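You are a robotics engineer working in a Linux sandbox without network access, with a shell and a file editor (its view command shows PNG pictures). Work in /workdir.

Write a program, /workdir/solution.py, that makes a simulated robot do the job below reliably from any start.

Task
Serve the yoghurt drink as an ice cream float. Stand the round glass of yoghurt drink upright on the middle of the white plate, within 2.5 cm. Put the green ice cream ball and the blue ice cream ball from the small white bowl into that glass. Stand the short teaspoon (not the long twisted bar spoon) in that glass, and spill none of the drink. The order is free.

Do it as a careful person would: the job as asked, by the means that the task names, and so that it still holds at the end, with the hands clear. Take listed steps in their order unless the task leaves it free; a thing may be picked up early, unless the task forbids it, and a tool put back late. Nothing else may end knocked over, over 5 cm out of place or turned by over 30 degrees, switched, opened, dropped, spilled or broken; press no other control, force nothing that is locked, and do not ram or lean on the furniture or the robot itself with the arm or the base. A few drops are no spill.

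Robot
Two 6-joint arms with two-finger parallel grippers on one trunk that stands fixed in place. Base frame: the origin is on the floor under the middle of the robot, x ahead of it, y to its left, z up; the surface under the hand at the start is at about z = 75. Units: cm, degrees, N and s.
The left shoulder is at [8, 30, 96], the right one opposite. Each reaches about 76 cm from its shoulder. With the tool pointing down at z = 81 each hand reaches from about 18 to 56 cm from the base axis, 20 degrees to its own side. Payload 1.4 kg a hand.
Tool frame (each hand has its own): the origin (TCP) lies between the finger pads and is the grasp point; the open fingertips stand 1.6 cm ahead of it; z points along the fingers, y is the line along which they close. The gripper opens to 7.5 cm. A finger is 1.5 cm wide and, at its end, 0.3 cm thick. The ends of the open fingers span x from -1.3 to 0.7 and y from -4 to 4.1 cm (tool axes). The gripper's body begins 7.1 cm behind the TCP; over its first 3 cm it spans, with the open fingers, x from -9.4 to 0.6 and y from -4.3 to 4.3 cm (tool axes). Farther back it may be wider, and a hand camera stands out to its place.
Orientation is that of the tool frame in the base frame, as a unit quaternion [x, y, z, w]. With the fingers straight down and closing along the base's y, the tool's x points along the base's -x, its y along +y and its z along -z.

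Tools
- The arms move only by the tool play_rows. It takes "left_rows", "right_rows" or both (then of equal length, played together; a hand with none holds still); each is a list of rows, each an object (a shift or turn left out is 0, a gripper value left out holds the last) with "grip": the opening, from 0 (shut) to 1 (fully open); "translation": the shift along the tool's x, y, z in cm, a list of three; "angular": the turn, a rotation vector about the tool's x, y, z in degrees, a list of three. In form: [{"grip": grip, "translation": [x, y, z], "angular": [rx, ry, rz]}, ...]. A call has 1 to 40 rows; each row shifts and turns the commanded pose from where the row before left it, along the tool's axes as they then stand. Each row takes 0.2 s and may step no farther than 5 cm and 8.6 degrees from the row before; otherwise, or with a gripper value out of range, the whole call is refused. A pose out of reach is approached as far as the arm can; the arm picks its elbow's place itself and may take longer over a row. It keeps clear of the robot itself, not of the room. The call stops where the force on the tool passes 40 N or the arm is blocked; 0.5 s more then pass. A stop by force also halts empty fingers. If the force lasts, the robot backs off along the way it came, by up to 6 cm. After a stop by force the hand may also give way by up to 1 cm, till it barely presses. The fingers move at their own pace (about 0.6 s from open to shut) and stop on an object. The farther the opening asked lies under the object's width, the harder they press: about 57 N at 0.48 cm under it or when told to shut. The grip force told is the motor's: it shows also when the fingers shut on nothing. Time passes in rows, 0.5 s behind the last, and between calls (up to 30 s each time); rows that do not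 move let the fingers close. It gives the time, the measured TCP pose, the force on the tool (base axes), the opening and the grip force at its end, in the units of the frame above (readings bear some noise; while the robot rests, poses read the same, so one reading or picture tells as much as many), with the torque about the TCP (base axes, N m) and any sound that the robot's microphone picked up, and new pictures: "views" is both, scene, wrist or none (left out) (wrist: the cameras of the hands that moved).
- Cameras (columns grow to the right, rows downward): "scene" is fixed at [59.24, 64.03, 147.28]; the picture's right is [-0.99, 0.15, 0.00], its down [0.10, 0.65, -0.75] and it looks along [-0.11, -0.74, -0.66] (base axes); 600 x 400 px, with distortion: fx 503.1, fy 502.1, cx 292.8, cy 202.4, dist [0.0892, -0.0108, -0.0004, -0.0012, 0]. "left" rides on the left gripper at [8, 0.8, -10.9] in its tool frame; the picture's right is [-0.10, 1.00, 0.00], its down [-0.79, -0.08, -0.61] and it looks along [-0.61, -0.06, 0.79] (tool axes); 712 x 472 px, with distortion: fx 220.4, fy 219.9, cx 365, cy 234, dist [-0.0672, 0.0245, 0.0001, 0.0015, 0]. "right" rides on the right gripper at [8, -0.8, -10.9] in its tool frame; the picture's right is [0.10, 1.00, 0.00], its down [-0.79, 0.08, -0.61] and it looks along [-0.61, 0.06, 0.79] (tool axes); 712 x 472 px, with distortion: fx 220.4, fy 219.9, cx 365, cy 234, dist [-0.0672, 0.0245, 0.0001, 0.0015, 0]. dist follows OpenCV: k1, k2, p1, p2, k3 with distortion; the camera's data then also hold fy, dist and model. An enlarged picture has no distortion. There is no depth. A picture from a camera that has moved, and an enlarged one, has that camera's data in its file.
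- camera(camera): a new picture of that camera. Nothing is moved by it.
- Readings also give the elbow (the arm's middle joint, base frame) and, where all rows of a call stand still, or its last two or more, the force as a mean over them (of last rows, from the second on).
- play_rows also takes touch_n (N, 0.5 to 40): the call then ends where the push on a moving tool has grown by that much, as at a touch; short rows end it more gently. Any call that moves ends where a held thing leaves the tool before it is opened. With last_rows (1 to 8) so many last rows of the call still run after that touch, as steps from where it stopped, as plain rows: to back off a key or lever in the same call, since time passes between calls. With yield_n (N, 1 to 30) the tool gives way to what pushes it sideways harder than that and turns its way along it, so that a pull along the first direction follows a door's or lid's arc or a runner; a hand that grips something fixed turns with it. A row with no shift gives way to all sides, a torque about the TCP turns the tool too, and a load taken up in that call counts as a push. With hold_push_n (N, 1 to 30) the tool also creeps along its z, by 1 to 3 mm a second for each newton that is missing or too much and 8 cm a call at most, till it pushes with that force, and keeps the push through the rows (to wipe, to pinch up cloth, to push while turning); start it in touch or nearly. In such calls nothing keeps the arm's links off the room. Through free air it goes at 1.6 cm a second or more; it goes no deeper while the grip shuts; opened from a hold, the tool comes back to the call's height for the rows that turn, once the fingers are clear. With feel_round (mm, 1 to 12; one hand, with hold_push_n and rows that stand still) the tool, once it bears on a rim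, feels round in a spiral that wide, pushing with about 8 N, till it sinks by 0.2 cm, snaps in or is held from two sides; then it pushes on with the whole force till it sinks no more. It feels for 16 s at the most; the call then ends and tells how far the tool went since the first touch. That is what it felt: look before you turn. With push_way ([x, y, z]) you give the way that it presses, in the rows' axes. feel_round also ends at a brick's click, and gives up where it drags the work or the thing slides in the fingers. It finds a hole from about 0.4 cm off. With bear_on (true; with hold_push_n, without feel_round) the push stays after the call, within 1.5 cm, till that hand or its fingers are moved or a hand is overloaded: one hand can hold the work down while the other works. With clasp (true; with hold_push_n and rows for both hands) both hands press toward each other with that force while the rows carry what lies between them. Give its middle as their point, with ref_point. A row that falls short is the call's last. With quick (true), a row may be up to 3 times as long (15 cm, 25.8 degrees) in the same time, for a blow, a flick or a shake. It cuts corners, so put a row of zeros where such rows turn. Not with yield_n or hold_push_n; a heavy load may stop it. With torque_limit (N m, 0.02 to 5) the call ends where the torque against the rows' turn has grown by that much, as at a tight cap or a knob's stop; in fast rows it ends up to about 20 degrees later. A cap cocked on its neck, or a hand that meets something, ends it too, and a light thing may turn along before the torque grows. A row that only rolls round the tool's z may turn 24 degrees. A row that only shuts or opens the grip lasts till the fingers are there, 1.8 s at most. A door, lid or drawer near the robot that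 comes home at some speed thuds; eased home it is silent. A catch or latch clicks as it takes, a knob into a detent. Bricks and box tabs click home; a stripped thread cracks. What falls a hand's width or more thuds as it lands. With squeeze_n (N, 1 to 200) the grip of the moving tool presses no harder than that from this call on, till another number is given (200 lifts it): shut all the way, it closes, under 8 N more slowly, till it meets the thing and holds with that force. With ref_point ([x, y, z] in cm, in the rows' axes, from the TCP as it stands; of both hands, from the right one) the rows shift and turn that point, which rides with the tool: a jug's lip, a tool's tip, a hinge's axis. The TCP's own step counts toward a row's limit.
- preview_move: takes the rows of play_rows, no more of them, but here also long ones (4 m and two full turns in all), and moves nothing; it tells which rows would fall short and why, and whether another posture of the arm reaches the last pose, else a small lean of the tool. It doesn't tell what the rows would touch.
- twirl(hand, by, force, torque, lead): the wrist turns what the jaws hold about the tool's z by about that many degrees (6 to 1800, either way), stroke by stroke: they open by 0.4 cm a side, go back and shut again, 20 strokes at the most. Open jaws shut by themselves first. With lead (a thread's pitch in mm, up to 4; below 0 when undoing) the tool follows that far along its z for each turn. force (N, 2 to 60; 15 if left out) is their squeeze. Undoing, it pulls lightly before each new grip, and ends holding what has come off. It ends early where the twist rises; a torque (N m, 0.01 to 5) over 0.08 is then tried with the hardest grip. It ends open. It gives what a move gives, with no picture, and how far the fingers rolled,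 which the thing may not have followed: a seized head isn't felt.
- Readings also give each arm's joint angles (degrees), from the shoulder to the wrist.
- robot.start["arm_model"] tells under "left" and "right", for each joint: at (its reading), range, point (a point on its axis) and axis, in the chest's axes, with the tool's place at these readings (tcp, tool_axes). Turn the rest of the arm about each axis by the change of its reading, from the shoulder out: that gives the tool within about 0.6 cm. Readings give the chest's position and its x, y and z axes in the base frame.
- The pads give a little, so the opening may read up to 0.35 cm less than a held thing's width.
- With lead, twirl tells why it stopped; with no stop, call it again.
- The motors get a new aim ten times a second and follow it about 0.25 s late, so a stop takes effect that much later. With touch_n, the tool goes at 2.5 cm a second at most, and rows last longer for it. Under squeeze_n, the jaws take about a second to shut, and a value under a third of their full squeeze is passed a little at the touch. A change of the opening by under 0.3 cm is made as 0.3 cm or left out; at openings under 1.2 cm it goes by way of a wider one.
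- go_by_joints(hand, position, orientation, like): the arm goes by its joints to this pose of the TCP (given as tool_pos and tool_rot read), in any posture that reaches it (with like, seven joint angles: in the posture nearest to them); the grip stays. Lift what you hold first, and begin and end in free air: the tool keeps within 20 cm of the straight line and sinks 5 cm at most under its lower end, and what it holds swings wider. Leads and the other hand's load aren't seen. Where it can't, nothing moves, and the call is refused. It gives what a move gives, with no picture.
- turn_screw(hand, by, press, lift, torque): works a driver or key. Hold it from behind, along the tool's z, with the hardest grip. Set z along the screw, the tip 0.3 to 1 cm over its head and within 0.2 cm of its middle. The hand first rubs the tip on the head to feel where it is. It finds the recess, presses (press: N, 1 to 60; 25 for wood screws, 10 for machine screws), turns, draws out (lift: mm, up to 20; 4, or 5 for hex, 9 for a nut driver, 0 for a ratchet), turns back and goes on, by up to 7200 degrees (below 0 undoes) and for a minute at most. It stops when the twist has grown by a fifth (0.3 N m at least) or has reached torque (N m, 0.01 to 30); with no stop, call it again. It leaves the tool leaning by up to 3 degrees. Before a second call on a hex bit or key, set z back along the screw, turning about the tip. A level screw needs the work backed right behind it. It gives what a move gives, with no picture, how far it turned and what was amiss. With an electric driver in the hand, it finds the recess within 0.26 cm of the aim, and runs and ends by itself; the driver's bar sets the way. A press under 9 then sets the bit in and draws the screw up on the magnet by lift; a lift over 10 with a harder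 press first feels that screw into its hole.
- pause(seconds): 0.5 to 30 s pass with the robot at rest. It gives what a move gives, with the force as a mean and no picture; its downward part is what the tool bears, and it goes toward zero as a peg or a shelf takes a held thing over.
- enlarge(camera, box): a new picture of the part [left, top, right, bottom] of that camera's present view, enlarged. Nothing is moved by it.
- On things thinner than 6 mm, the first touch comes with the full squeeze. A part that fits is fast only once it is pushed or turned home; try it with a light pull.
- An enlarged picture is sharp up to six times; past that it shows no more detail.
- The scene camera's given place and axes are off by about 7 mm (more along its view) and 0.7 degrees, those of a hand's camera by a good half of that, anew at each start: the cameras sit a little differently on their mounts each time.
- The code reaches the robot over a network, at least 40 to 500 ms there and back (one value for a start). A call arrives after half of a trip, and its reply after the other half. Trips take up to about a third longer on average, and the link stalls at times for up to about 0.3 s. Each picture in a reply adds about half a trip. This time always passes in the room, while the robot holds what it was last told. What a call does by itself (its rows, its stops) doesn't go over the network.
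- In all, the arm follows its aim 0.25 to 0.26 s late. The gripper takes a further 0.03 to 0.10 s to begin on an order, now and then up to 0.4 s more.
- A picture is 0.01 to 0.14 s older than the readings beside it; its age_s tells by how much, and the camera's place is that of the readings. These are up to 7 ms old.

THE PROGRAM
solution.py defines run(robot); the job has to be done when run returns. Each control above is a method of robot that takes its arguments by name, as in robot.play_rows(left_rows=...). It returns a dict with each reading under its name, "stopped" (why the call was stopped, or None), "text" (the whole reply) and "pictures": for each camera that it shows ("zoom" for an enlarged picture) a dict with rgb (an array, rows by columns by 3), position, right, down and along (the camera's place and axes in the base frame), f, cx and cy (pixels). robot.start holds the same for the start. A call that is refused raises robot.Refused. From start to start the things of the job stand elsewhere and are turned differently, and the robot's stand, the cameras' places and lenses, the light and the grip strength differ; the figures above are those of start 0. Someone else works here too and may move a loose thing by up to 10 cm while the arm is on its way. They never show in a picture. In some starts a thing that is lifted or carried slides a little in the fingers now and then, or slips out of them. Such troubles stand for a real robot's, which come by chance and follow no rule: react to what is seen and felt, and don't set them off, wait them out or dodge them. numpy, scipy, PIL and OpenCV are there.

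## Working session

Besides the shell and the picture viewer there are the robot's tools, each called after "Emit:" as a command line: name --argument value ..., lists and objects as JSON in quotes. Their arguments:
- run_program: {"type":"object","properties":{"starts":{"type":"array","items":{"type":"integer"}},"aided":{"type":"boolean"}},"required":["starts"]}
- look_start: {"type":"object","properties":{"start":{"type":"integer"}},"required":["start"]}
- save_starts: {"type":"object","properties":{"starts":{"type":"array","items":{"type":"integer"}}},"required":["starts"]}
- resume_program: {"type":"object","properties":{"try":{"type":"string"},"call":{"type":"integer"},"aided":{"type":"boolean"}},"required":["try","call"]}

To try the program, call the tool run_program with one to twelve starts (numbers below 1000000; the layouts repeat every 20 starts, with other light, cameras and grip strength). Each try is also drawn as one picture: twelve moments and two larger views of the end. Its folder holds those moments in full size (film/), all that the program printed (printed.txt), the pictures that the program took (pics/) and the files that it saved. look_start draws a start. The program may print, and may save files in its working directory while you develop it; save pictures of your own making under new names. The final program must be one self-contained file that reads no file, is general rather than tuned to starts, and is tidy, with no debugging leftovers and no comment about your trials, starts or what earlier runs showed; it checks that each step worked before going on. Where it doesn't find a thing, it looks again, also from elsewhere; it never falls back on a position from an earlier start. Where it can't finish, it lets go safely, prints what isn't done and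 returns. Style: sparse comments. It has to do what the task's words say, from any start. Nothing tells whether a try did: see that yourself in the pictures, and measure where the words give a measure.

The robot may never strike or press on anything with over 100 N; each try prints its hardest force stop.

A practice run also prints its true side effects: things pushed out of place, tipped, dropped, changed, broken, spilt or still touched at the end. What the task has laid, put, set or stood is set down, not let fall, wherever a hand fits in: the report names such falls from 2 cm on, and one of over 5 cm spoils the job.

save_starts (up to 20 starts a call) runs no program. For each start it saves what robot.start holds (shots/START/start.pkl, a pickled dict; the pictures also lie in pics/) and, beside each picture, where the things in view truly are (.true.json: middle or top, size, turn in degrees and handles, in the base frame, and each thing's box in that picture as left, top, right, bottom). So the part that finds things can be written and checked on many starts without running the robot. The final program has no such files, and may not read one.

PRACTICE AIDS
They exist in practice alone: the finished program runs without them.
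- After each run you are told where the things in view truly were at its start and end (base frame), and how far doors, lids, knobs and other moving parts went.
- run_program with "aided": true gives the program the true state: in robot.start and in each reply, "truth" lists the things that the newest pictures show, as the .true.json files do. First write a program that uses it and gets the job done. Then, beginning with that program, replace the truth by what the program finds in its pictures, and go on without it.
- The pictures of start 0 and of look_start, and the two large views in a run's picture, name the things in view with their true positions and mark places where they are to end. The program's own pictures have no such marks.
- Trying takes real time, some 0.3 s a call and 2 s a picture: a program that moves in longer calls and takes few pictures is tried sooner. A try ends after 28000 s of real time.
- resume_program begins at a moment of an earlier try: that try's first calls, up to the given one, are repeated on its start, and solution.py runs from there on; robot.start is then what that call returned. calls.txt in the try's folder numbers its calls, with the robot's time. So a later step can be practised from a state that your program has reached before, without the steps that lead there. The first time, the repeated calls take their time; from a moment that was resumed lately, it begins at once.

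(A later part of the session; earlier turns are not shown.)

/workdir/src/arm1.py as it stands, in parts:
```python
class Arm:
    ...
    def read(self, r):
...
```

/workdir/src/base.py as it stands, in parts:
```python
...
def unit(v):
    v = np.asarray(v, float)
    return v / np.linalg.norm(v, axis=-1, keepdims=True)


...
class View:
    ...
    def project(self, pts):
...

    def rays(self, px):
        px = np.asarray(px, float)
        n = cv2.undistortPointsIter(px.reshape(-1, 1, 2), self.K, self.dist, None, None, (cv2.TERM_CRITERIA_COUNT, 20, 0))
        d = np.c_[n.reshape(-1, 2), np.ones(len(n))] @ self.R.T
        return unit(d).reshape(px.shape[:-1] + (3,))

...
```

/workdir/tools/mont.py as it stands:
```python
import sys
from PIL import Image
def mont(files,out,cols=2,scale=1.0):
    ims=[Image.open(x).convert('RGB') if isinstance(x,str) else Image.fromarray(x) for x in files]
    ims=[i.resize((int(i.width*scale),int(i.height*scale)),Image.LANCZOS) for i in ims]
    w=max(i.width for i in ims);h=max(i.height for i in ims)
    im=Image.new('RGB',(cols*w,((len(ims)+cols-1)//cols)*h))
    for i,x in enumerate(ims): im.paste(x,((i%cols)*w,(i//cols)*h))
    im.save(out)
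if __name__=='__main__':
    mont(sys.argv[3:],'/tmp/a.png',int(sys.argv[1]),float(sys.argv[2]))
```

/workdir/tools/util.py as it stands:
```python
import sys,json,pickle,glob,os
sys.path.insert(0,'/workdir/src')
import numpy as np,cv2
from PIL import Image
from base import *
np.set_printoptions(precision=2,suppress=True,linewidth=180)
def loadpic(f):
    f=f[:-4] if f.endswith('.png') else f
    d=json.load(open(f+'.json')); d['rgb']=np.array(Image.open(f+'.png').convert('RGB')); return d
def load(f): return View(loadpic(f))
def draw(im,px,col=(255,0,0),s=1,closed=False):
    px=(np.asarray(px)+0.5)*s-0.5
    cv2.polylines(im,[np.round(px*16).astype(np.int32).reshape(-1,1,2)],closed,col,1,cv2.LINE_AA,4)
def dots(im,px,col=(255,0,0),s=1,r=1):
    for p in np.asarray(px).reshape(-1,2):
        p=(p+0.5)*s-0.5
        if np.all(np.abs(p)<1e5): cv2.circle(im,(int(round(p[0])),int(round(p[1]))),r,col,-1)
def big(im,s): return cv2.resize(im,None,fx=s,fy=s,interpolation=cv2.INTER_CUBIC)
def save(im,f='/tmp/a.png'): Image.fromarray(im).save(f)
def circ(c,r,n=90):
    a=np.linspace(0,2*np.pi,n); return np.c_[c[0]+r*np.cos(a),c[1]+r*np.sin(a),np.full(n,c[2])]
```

View /tmp/a.png

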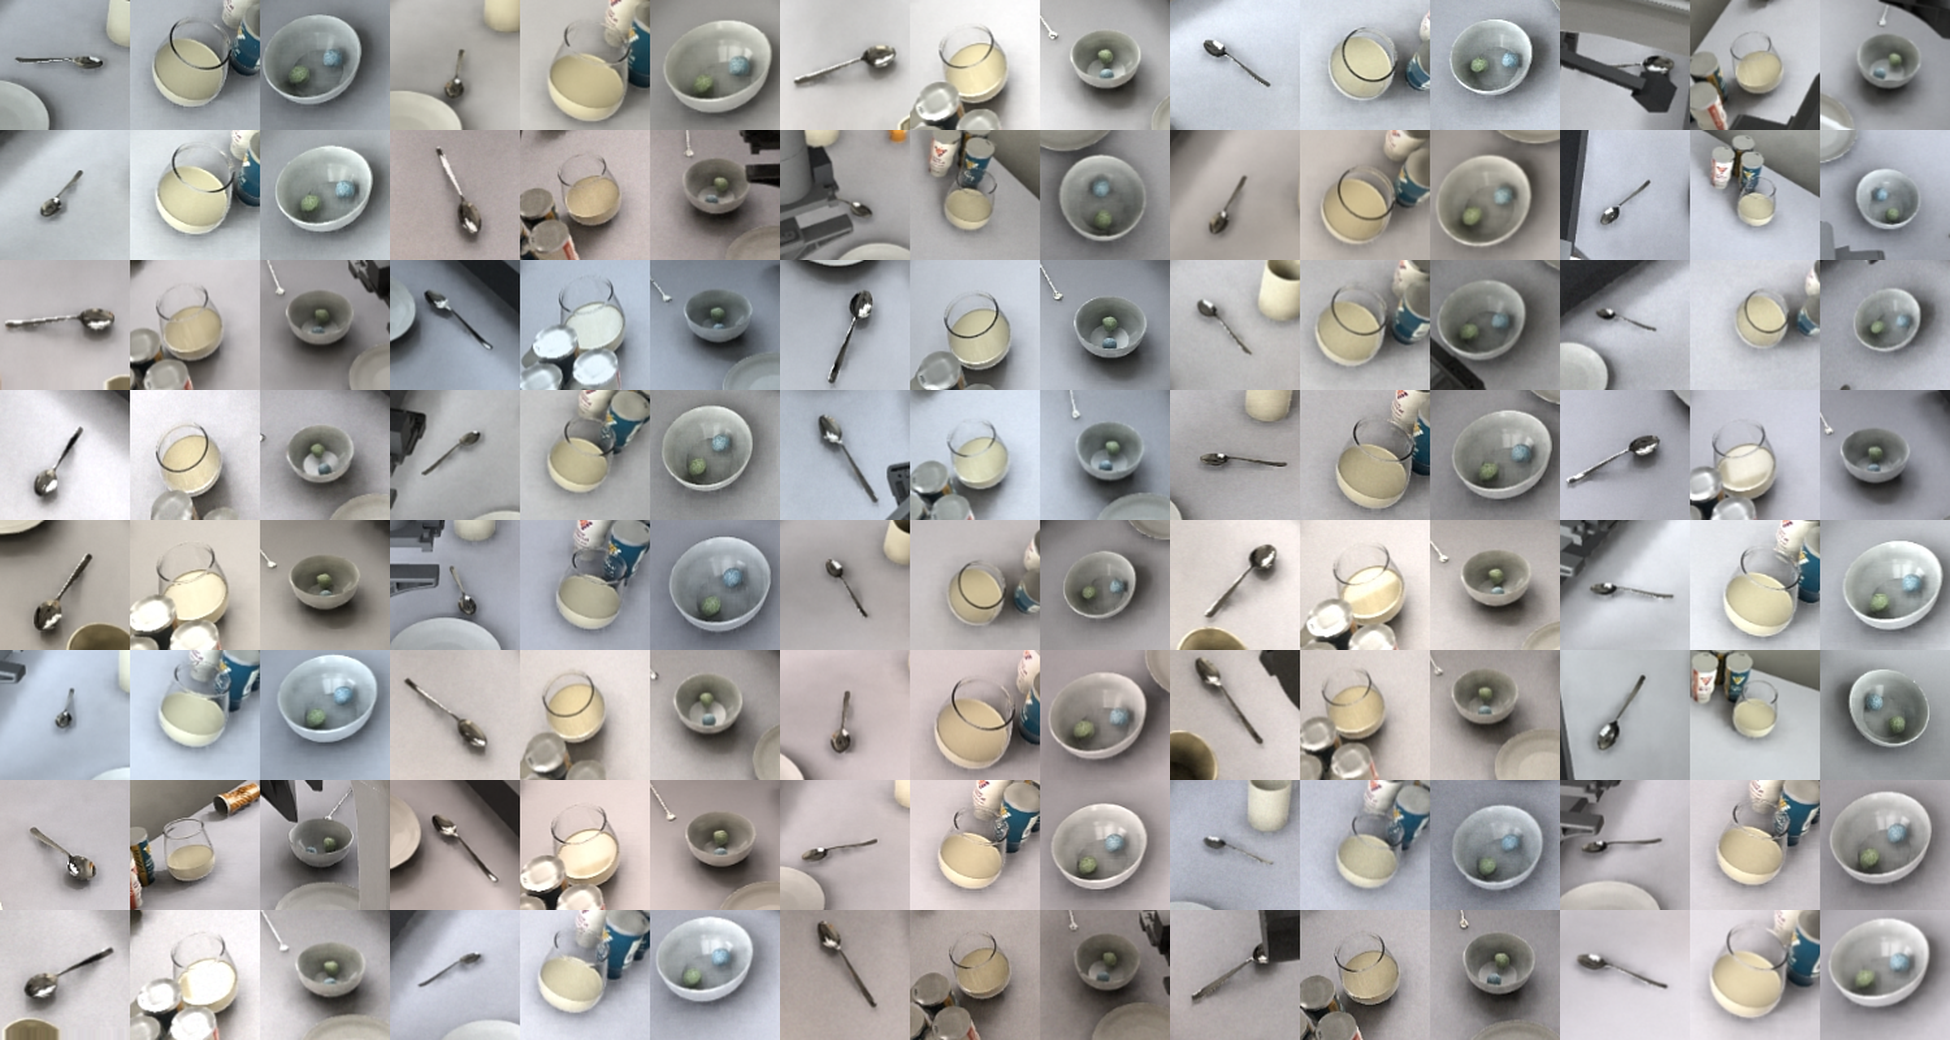

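```bash
cd /workdir && cat > src/find.py <<'E'

TABLE = 75.0
PLATE_R, PLATE_H, PLATE_FLOOR = 8.42, 1.9, 0.6
BOWL_R, BOWL_H, BOWL_FLOOR = 5.8, 4.6, 0.5
BALL_R = 1.2
GLASS_Z = np.array([0, 0.3, 0.8, 1.5, 2.2, 3, 4, 5, 6, 7, 8, 8.8])
GLASS_R = np.array([2.66, 3.22, 3.6, 3.88, 3.99, 4.03, 4.0, 3.88, 3.68, 3.45, 3.22, 3.08])
RIM_R, RIM_H, DRINK_R, DRINK_H = 3.1, 9.05, 3.95, 3.2
SPOON_L = 14.0


def channels(rgb):
    """Log brightness, yellowness and greenness."""
    r, g, b = np.log(rgb.astype(np.float32) + 12).transpose(2, 0, 1)
    return np.dstack([(r + g + b) / 3, (r + g) / 2 - b, g - (r + b) / 2])


def blur(img, sigma):
    return cv2.GaussianBlur(img, (0, 0), sigma)


def correlate(img, kernel):
    return cv2.filter2D(img.astype(np.float32), -1, kernel.astype(np.float32), borderType=cv2.BORDER_CONSTANT)


class Plan:
    """A picture resampled onto level planes; rows run along x, columns along y."""

    def __init__(self, view, xs=(12, 90), ys=(-55, 60), cell=0.2):
        self.view, self.cell = view, cell
        self.x, self.y = np.arange(*xs, cell), np.arange(*ys, cell)
        self.source = channels(view.rgb)
        centre = np.array([self.x.mean(), self.y.mean(), TABLE])
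        per_cell = view.K[0, 0] * cell / np.linalg.norm(centre - view.p)
        if per_cell > 1.5:
            self.source = blur(self.source, 0.4 * per_cell)

    def layer(self, z):
        pts = np.stack(np.broadcast_arrays(self.x[:, None], self.y[None], z), -1)
        px = self.view.project(pts).astype(np.float32)
        img = cv2.remap(self.source, px[..., 0], px[..., 1], cv2.INTER_LINEAR, borderMode=cv2.BORDER_REPLICATE)
        return img, self.view.sees(pts, 2)

    def offsets(self, reach):
        a = np.arange(-np.ceil(reach / self.cell), np.ceil(reach / self.cell) + 1) * self.cell
        return np.meshgrid(a, a, indexing='ij')

    def ring(self, z, radius, floor=0.012):
        """How well the edges round each place follow a level circle: 1 at most."""
        img, seen = self.layer(z)
        g = blur(img[..., 0], 0.8)
        gx, gy = cv2.Sobel(g, -1, 0, 1) / 8, cv2.Sobel(g, -1, 1, 0) / 8
        norm = seen / (blur(gx * gx + gy * gy, 1.0) + floor ** 2)
        dx, dy = self.offsets(radius + 1)
        k = np.exp(-0.5 * ((np.hypot(dx, dy) - radius) / (0.8 * self.cell)) ** 2)
        k, a = k / k.sum(), 2 * np.arctan2(dy, dx)
        return correlate((gx * gx - gy * gy) * norm, k * np.cos(a)) + correlate(2 * gx * gy * norm, k * np.sin(a))

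    def disc(self, img, outer, inner=-1.0):
        r = np.hypot(*self.offsets(outer))
        k = (r <= outer) & (r > inner)
        return correlate(img, k / k.sum())

    def peaks(self, score, count=3, apart=4.0):
        score, out = score.copy(), []
        for _ in range(count):
            i, j = np.unravel_index(score.argmax(), score.shape)
            out.append((float(score[i, j]), np.array([self.x[i], self.y[j]])))
            score[np.hypot(self.x[:, None] - self.x[i], self.y[None] - self.y[j]) < apart] = -np.inf
        return out

    def table_colour(self):
        img, seen = self.layer(TABLE)
        return np.median(img[seen], axis=0)

    def plate(self):
        return self.ring(TABLE + PLATE_H, PLATE_R)

    def bowl(self):
        return self.ring(TABLE + BOWL_H, BOWL_R - 0.1)

    def glass(self, foot=TABLE):
        ref = self.table_colour()
        img, seen = self.layer(foot + DRINK_H)
        d = img - ref
        drink = np.clip(np.maximum(d[..., 1] / 0.2, (img[..., 0] - 5.35) / 0.1), 0, 1) * (d[..., 0] > -0.3) * (d[..., 1] < 0.6) * seen
        fill = self.disc(drink, DRINK_R - 0.5)
        return fill * (self.ring(foot + RIM_H, RIM_R) + self.ring(foot + DRINK_H, DRINK_R)).clip(0)
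E
python3 - <<'E'
import re
s=open('/workdir/src/base.py').read()
s=s.replace("""    def rays(self""","""    def sees(self, pts, margin=0):
        c = (np.asarray(pts, float) - self.p) @ self.R
        px, (h, w) = self.project(pts), self.rgb.shape[:2]
        ahead = c[..., 2] > 0.35 * np.linalg.norm(c, axis=-1)
        return ahead & np.all((px >= margin) & (px <= np.array([w, h]) - 1 - margin), axis=-1)

    def rays(self""")
open('/workdir/src/base.py','w').write(s)
E
cat >> tools/util.py <<'E'
def mods(*names):
    G=globals()
    for n in names: exec(compile(open(f'/workdir/src/{n}.py').read(),f'/workdir/src/{n}.py','exec'),G)
    sys._getframe(1).f_globals.update({k:v for k,v in G.items() if not k.startswith('__')})
def truth(s):
    T={}
    for c in ('scene','left','right'):
        for t in json.load(open(f'/workdir/shots/{s}/pics/000_{c}.true.json'))['things']: T.setdefault(t['name'],t)
    return T
E
cat > /tmp/r.py <<'E'
import sys; sys.path.insert(0,'/workdir/tools')
from util import *
mods('find')
for s in range(60):
    V=load(f'/workdir/shots/{s}/pics/000_scene'); T=truth(s); P=Plan(V)
    o=f'{s:2d} '
    for n,sc in (('side plate',P.plate()),('small bowl',P.bowl()),('round glass',P.glass())):
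        pk=P.peaks(sc,2); e=pk[0][1]-T[n]['centre'][:2]
        o+=f'| {pk[0][0]:.2f} {pk[1][0]:.2f} {e[0]:5.1f} {e[1]:5.1f} {"BAD" if np.linalg.norm(e)>4 else ""}'
    print(o)
E
time python3 /tmp/r.py
```

```text
 0 | 0.87 0.57  -0.4   1.2 | 0.73 0.56  -0.2   2.0 | 1.19 0.36  -0.8   1.5 
 1 | 0.91 0.53  -0.1   1.4 | 1.07 0.45  -0.2   1.0 | 1.16 0.71  -0.0   1.1 
 2 | 1.16 0.51  -0.0  -2.2 | 0.93 0.45  -0.0  -1.6 | 1.04 0.63  -0.2  -1.3 
 3 | 1.11 0.50  -0.6  -1.5 | 0.93 0.46  -0.6  -1.2 | 1.07 0.65  -0.6  -1.3 
 4 | 0.75 0.43   3.0   3.4 BAD| 0.57 0.51   3.4   1.2 | 1.02 0.59   2.2   0.9 
 5 | 1.04 0.62  -0.1  -0.5 | 0.79 0.50  -0.4  -0.4 | 0.91 0.34   0.2  -0.5 
 6 | 1.20 0.52  -0.5  -1.1 | 0.92 0.50  -0.4  -0.6 | 1.35 0.79  -0.8  -0.7 
 7 | 0.87 0.58   1.7  -1.6 | 0.73 0.50   1.6  -1.6 | 0.99 0.36   2.2  -1.3 
 8 | 0.99 0.51   0.1  -0.1 | 1.03 0.43   0.2   0.2 | 1.04 0.70   0.6   0.1 
 9 | 0.93 0.46  -0.1   1.6 | 0.99 0.45  -0.1   1.3 | 1.09 0.62   0.3   1.9 
10 | 1.12 0.53   0.2   0.5 | 0.98 0.46  -0.0   0.4 | 1.20 0.66   0.2  -0.5 
11 | 0.93 0.53  -1.6  -0.4 | 0.71 0.51  -1.2   0.4 | 1.06 0.34  -2.0   0.1 
12 | 0.93 0.51   1.0   1.0 | 0.74 0.56   1.2   1.6 | 1.07 0.37   0.8   1.1 
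13 | 0.86 0.55   0.6   0.8 | 0.75 0.57   1.0   1.2 | 1.39 0.31   0.2   1.1 
14 | 1.08 0.56   1.6   1.3 | 0.94 0.43   1.4   1.4 | 1.16 0.71   1.4   1.1 
15 | 0.90 0.42   0.2   0.5 | 1.07 0.45   0.4   0.4 | 1.05 0.57   0.6   0.5 
16 | 0.96 0.55  -1.2  -0.1 | 0.92 0.49  -1.6  -0.2 | 1.41 0.27  -1.0  -0.5 
17 | 0.95 0.50   0.4   0.9 | 0.81 0.58   0.2   1.0 | 1.35 0.42   0.6   1.1 
18 | 0.96 0.52  -0.0  -0.4 | 0.81 0.43  -0.0   0.0 | 1.33 0.27  -0.6  -0.7 
19 | 0.76 0.53  -0.9   2.3 | 0.96 0.48  -0.6   1.6 | 0.99 0.58   0.2   1.9 
20 | 0.83 0.55  -1.2   0.2 | 1.03 0.44  -1.0  -0.4 | 1.24 0.46  -0.4   0.1 
21 | 0.94 0.49   1.1  -1.0 | 0.80 0.43   1.2  -0.6 | 0.99 0.69   0.4  -0.7 
22 | 0.98 0.51  -0.2   0.2 | 0.88 0.50  -0.4   0.0 | 1.18 0.44  -0.2  -0.3 
23 | 0.94 0.52  -0.4   0.3 | 0.95 0.47  -0.4   0.4 | 1.39 0.80  -0.2  -0.1 
24 | 0.49 0.44 -10.6 -17.0 BAD| 0.82 0.51  -0.2   0.0 | 1.18 0.43  -0.0  -0.3 
25 | 0.95 0.52  -0.3   0.5 | 0.91 0.43  -0.0   0.4 | 1.09 0.64  -0.4   0.9 
26 | 0.98 0.55  -0.3  -1.1 | 0.67 0.60  -0.6  -1.0 | 1.16 0.26  -0.6  -1.1 
27 | 1.10 0.41  -1.1  -0.8 | 1.01 0.58  -0.8  -0.4 | 1.26 0.66  -1.2  -0.7 
28 | 1.15 0.43  -0.1  -1.7 | 0.97 0.49  -0.0  -1.4 | 1.40 0.66  -0.4  -1.7 
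29 | 0.93 0.43   0.1  -1.6 | 0.87 0.46  -0.1  -1.5 | 0.97 0.67   0.3  -2.1 
30 | 0.92 0.51   0.4  -0.9 | 0.77 0.61   0.4  -0.8 | 1.05 0.35   1.0  -0.7 
31 | 0.90 0.59  -1.2  -1.0 | 0.80 0.51  -1.4  -1.0 | 0.89 0.66  -1.6  -0.7 
32 | 0.83 0.56  -0.0   1.6 | 0.73 0.56   0.2   2.0 | 1.40 0.33  -0.0   0.9 
33 | 1.00 0.50  -1.2  -1.2 | 0.88 0.46  -1.2  -0.6 | 1.39 0.76  -1.2  -1.1 
34 | 0.85 0.48  -0.4   1.1 | 0.89 0.46   0.4   1.0 | 1.37 0.69  -0.2   1.7 
35 | 0.95 0.52   1.0  -0.1 | 0.79 0.58   0.8   0.2 | 1.35 0.40   0.8  -0.1 
36 | 0.99 0.50  -0.8   0.3 | 1.04 0.45  -0.8   0.4 | 1.15 0.64  -0.6  -0.1 
37 | 0.92 0.51  -0.6   0.3 | 0.81 0.57  -0.8   0.4 | 1.04 0.33  -0.2   0.1 
38 | 1.11 0.43   1.6  -0.4 | 0.88 0.43   1.4   0.0 | 1.13 0.59   1.2  -0.7 
39 | 0.87 0.54   1.9   0.1 | 0.76 0.55   2.2   0.8 | 1.05 0.45   1.8   0.3 
40 | 1.02 0.58   0.2   0.4 | 0.85 0.54  -0.0   0.4 | 1.07 0.62  -0.0   0.3 
41 | 1.14 0.45   0.9  -0.8 | 0.99 0.50   0.8  -0.6 | 1.21 0.76   0.8  -0.7 
42 | 0.88 0.54   0.4  -0.2 | 1.01 0.49   0.2  -0.4 | 1.33 0.62   0.8  -0.5 
43 | 0.91 0.53  -0.8  -0.3 | 0.87 0.49  -0.8  -0.4 | 1.06 0.52  -0.8   0.5 
44 | 0.99 0.51   1.4  -0.6 | 0.85 0.42   1.6  -0.2 | 1.08 0.66   0.8  -0.7 
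45 | 0.85 0.55  -0.1   2.3 | 1.06 0.46  -0.0   1.8 | 1.13 0.62   0.2   1.9 
46 | 0.93 0.50   0.5  -1.5 | 0.88 0.64   0.2  -1.8 | 1.40 0.35   0.8  -2.1 
47 | 0.99 0.44   0.3  -1.0 | 0.93 0.41   0.2  -0.8 | 1.31 0.67   0.4  -0.9 
48 | 0.65 0.45   0.3  -1.1 | 0.86 0.45  -0.0  -3.8 | 1.01 0.28   0.6  -2.5 
49 | 0.89 0.47   0.1   1.0 | 1.01 0.47   0.3   0.5 | 1.10 0.71   0.5   1.1 
50 | 0.67 0.43   0.4   0.5 | 0.77 0.55   0.8   0.6 | 1.35 0.42  -0.2   1.5 
51 | 0.68 0.57  -0.8   0.8 | 0.91 0.49  -1.2   0.0 | 1.16 0.43   0.2   0.3 
52 | 1.16 0.52  -0.4  -1.2 | 1.03 0.40  -0.2  -1.0 | 1.13 0.65  -0.2  -0.7 
53 | 1.10 0.48   0.8  -1.2 | 0.98 0.40   0.8  -0.8 | 1.19 0.65   0.6  -0.9 
54 | 1.06 0.51  -0.4   0.3 | 1.02 0.43  -0.4   0.4 | 1.04 0.65  -0.2   0.3 
55 | 0.90 0.56  -1.0  -0.1 | 0.76 0.57  -1.2   0.2 | 1.03 0.60  -1.4   0.1 
56 | 0.96 0.51  -1.4   1.1 | 1.02 0.44  -1.6   1.4 | 1.02 0.66  -1.4   0.5 
57 | 0.94 0.51  -0.6  -1.9 | 0.77 0.56  -0.6  -1.8 | 1.05 0.22  -0.8  -1.7 
58 | 0.80 0.53  -0.6  -1.0 | 0.87 0.50  -1.0  -1.4 | 0.97 0.30  -0.6  -1.1 
59 | 1.05 0.54  -0.9   0.7 | 0.97 0.41  -1.0   0.8 | 1.05 0.66  -0.8   0.1 
real	0m16.376s
user	0m13.440s
sys	0m3.526s
```

```bash
cd /workdir && python3 - <<'E'
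import json
for s in range(60):
    p=json.load(open(f'shots/{s}/pics/000_scene.json'))['position']
    if p[0]<40: print(s,p)
E
python3 tools/mont.py 3 1 shots/{24,27,48,50,58,29}/pics/000_scene.png
```

```text
9 [38.78, -45.3, 162.31]
24 [23.5, 48.89, 160.75]
27 [20.85, -52.65, 152.6]
49 [27.57, -34.12, 168.76]
50 [-0.34, 64.96, 136.61]
```

View /tmp/a.png

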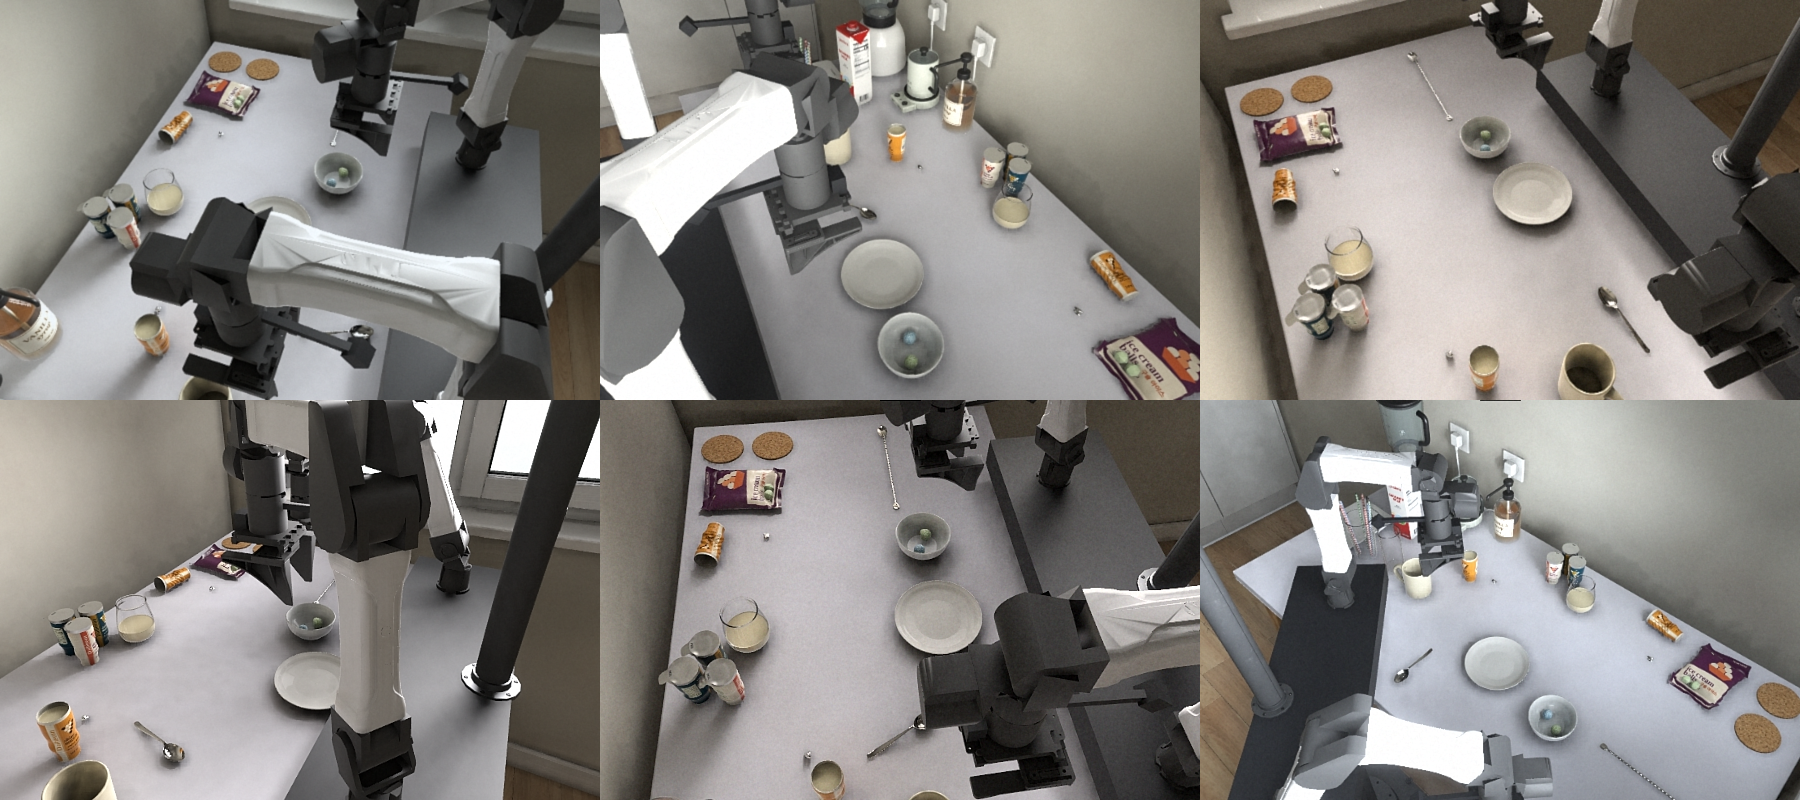

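```bash
cd /workdir && cat > src/fit.py <<'E'


def sample(img, px):
    px = px.astype(np.float32)
    flat = px.reshape(len(px), -1, 2)
    out = cv2.remap(img, flat[..., 0], flat[..., 1], cv2.INTER_LINEAR, borderMode=cv2.BORDER_REPLICATE)
    return out.reshape(px.shape[:-1] + img.shape[2:])


def snap(img, px, normal, sign, reach, floor):
    """The strongest step across each outline point: its place and its weight (0 to 1).

    sign holds the expected change of each channel along the normal; all zeros takes any step."""
    steps = np.linspace(-reach, reach, 2 * int(np.ceil(2 * reach)) + 1)
    along = np.stack([-normal[:, 1], normal[:, 0]], -1)
    line = px[:, None] + normal[:, None] * steps[None, :, None]
    profile = sum(sample(img, line + k * along[:, None]) for k in (-3, -1.5, 0, 1.5, 3)) / 5
    slope = np.gradient(profile, steps, axis=1)
    free = ~sign.any(axis=1)
    gain = np.where(free[:, None], np.linalg.norm(slope, axis=2), np.einsum('nsc,nc->ns', slope, sign)).clip(0)
    gain = gain * (1 - 0.4 * (steps / reach) ** 2)
    k = gain[:, 1:-1].argmax(1) + 1
    lo, top, hi = (gain[np.arange(len(px)), k + i] for i in (-1, 0, 1))
    shift = steps[k] + (steps[1] - steps[0]) * np.clip(0.5 * (lo - hi) / np.minimum(lo - 2 * top + hi, -1e-9), -1, 1)
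    return px + normal * shift[:, None], top ** 2 / (top ** 2 + floor ** 2) * (top >= np.maximum(lo, hi))


def fit_outline(view, outline, x0, mean, spread, reaches, floor=0.01, near=1.0):
    """Moves the parameters till outline(x) -> (pixels, normals, signs, visible) lies on the picture's edges.

    Gives the parameters and the share of the visible outline that found its edge."""
    source, x = channels(view.rgb), np.array(x0, float)
    for reach in reaches:
        sigma = max(0.8, reach / 6)
        px, normal, sign, seen = outline(x)
        if seen.sum() < 12:
            return x, 0.0
        edge, weight = snap(blur(source, sigma), px, normal, sign, reach, floor / np.sqrt(sigma))
        weight, scale = weight * seen, max(near * 0.7, reach / 4)
        for _ in range(4):
            miss = ((outline(x)[0] - edge) * normal).sum(1)
            J = np.array([((outline(x + d)[0] - edge) * normal).sum(1) - miss for d in np.diag(spread * 0.01)]).T / 0.01
            w = weight / (1 + (miss / scale) ** 2) ** 2 / scale ** 2 * 0.15
            x = x - spread * np.linalg.solve(J.T @ (J * w[:, None]) + np.eye(len(x)), J.T @ (w * miss) + (x - mean) / spread)
    miss = ((outline(x)[0] - edge) * normal).sum(1)
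    return x, float((weight * np.exp(-0.5 * (miss / near) ** 2)).sum() / seen.sum())


def trace(view, pts, tangent, outward):
    """Pixels of outline points and their normals, on the side that outward points to."""
    px = view.project(pts)
    t = unit(view.project(pts + 0.02 * tangent) - px + 1e-9)
    normal = np.stack([t[:, 1], -t[:, 0]], -1)
    side = ((view.project(pts + 0.02 * outward) - px) * normal).sum(1)
    return px, normal * np.where(side < 0, -1, 1)[:, None]
E
cat > /tmp/f.py <<'E'
import sys,copy; sys.path.insert(0,'/workdir/tools')
from util import *
from mont import mont
mods('find','fit')
def fingerpts(w,P):
    out=[]
    for s in(-1,1):
        h=w/2
        poly=np.array([[.65,h+P[0],-4.0],[.65,h+P[1],-1.1],[.65,h+P[2],1.5],[.65,h+P[2]-.1,1.6],[.65,h,1.6],[-.6,h,1.6],[-3.0,h,1.6-P[3]]])*[1,s,1]
        out.append(poly)
    return out
ims=[]
for s in (0,1,2,3,5,8):
    d=pickle.load(open(f'/workdir/shots/{s}/start.pkl','rb'))
    for h in('right','left'):
        V=View(d['pictures'][h]); p=np.array(d[h+'_tool_pos']); R=Rot.from_quat(d[h+'_tool_rot']).as_matrix()
        im=big(V.rgb,3)
        for poly in fingerpts(7.5,[1.75,.7,.25,2.67]): draw(im,V.project(poly@R.T+p),s=3)
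        ims.append(im[570:900,700:1480])
        print(R.T@(V.p-p))
V=load('/workdir/runs/005_start2/pics/'+sorted(os.listdir('/workdir/runs/005_start2/pics'))[-1][:-4])
mont(ims,'/tmp/a.png',3,0.8)
E
python3 /tmp/f.py
```

```text
[  7.99  -0.88 -10.83]
[  8.03   0.76 -10.99]
[  7.89  -0.77 -10.87]
[  7.99   0.81 -10.98]
[  7.98  -0.9  -10.86]
[  8.04   0.76 -10.99]
[  7.98  -0.85 -10.87]
[  8.04   0.75 -10.97]
[  8.08  -0.73 -10.84]
[  8.01   0.78 -10.97]
[  7.97  -0.7  -10.85]
[  7.96   0.78 -10.99]
```

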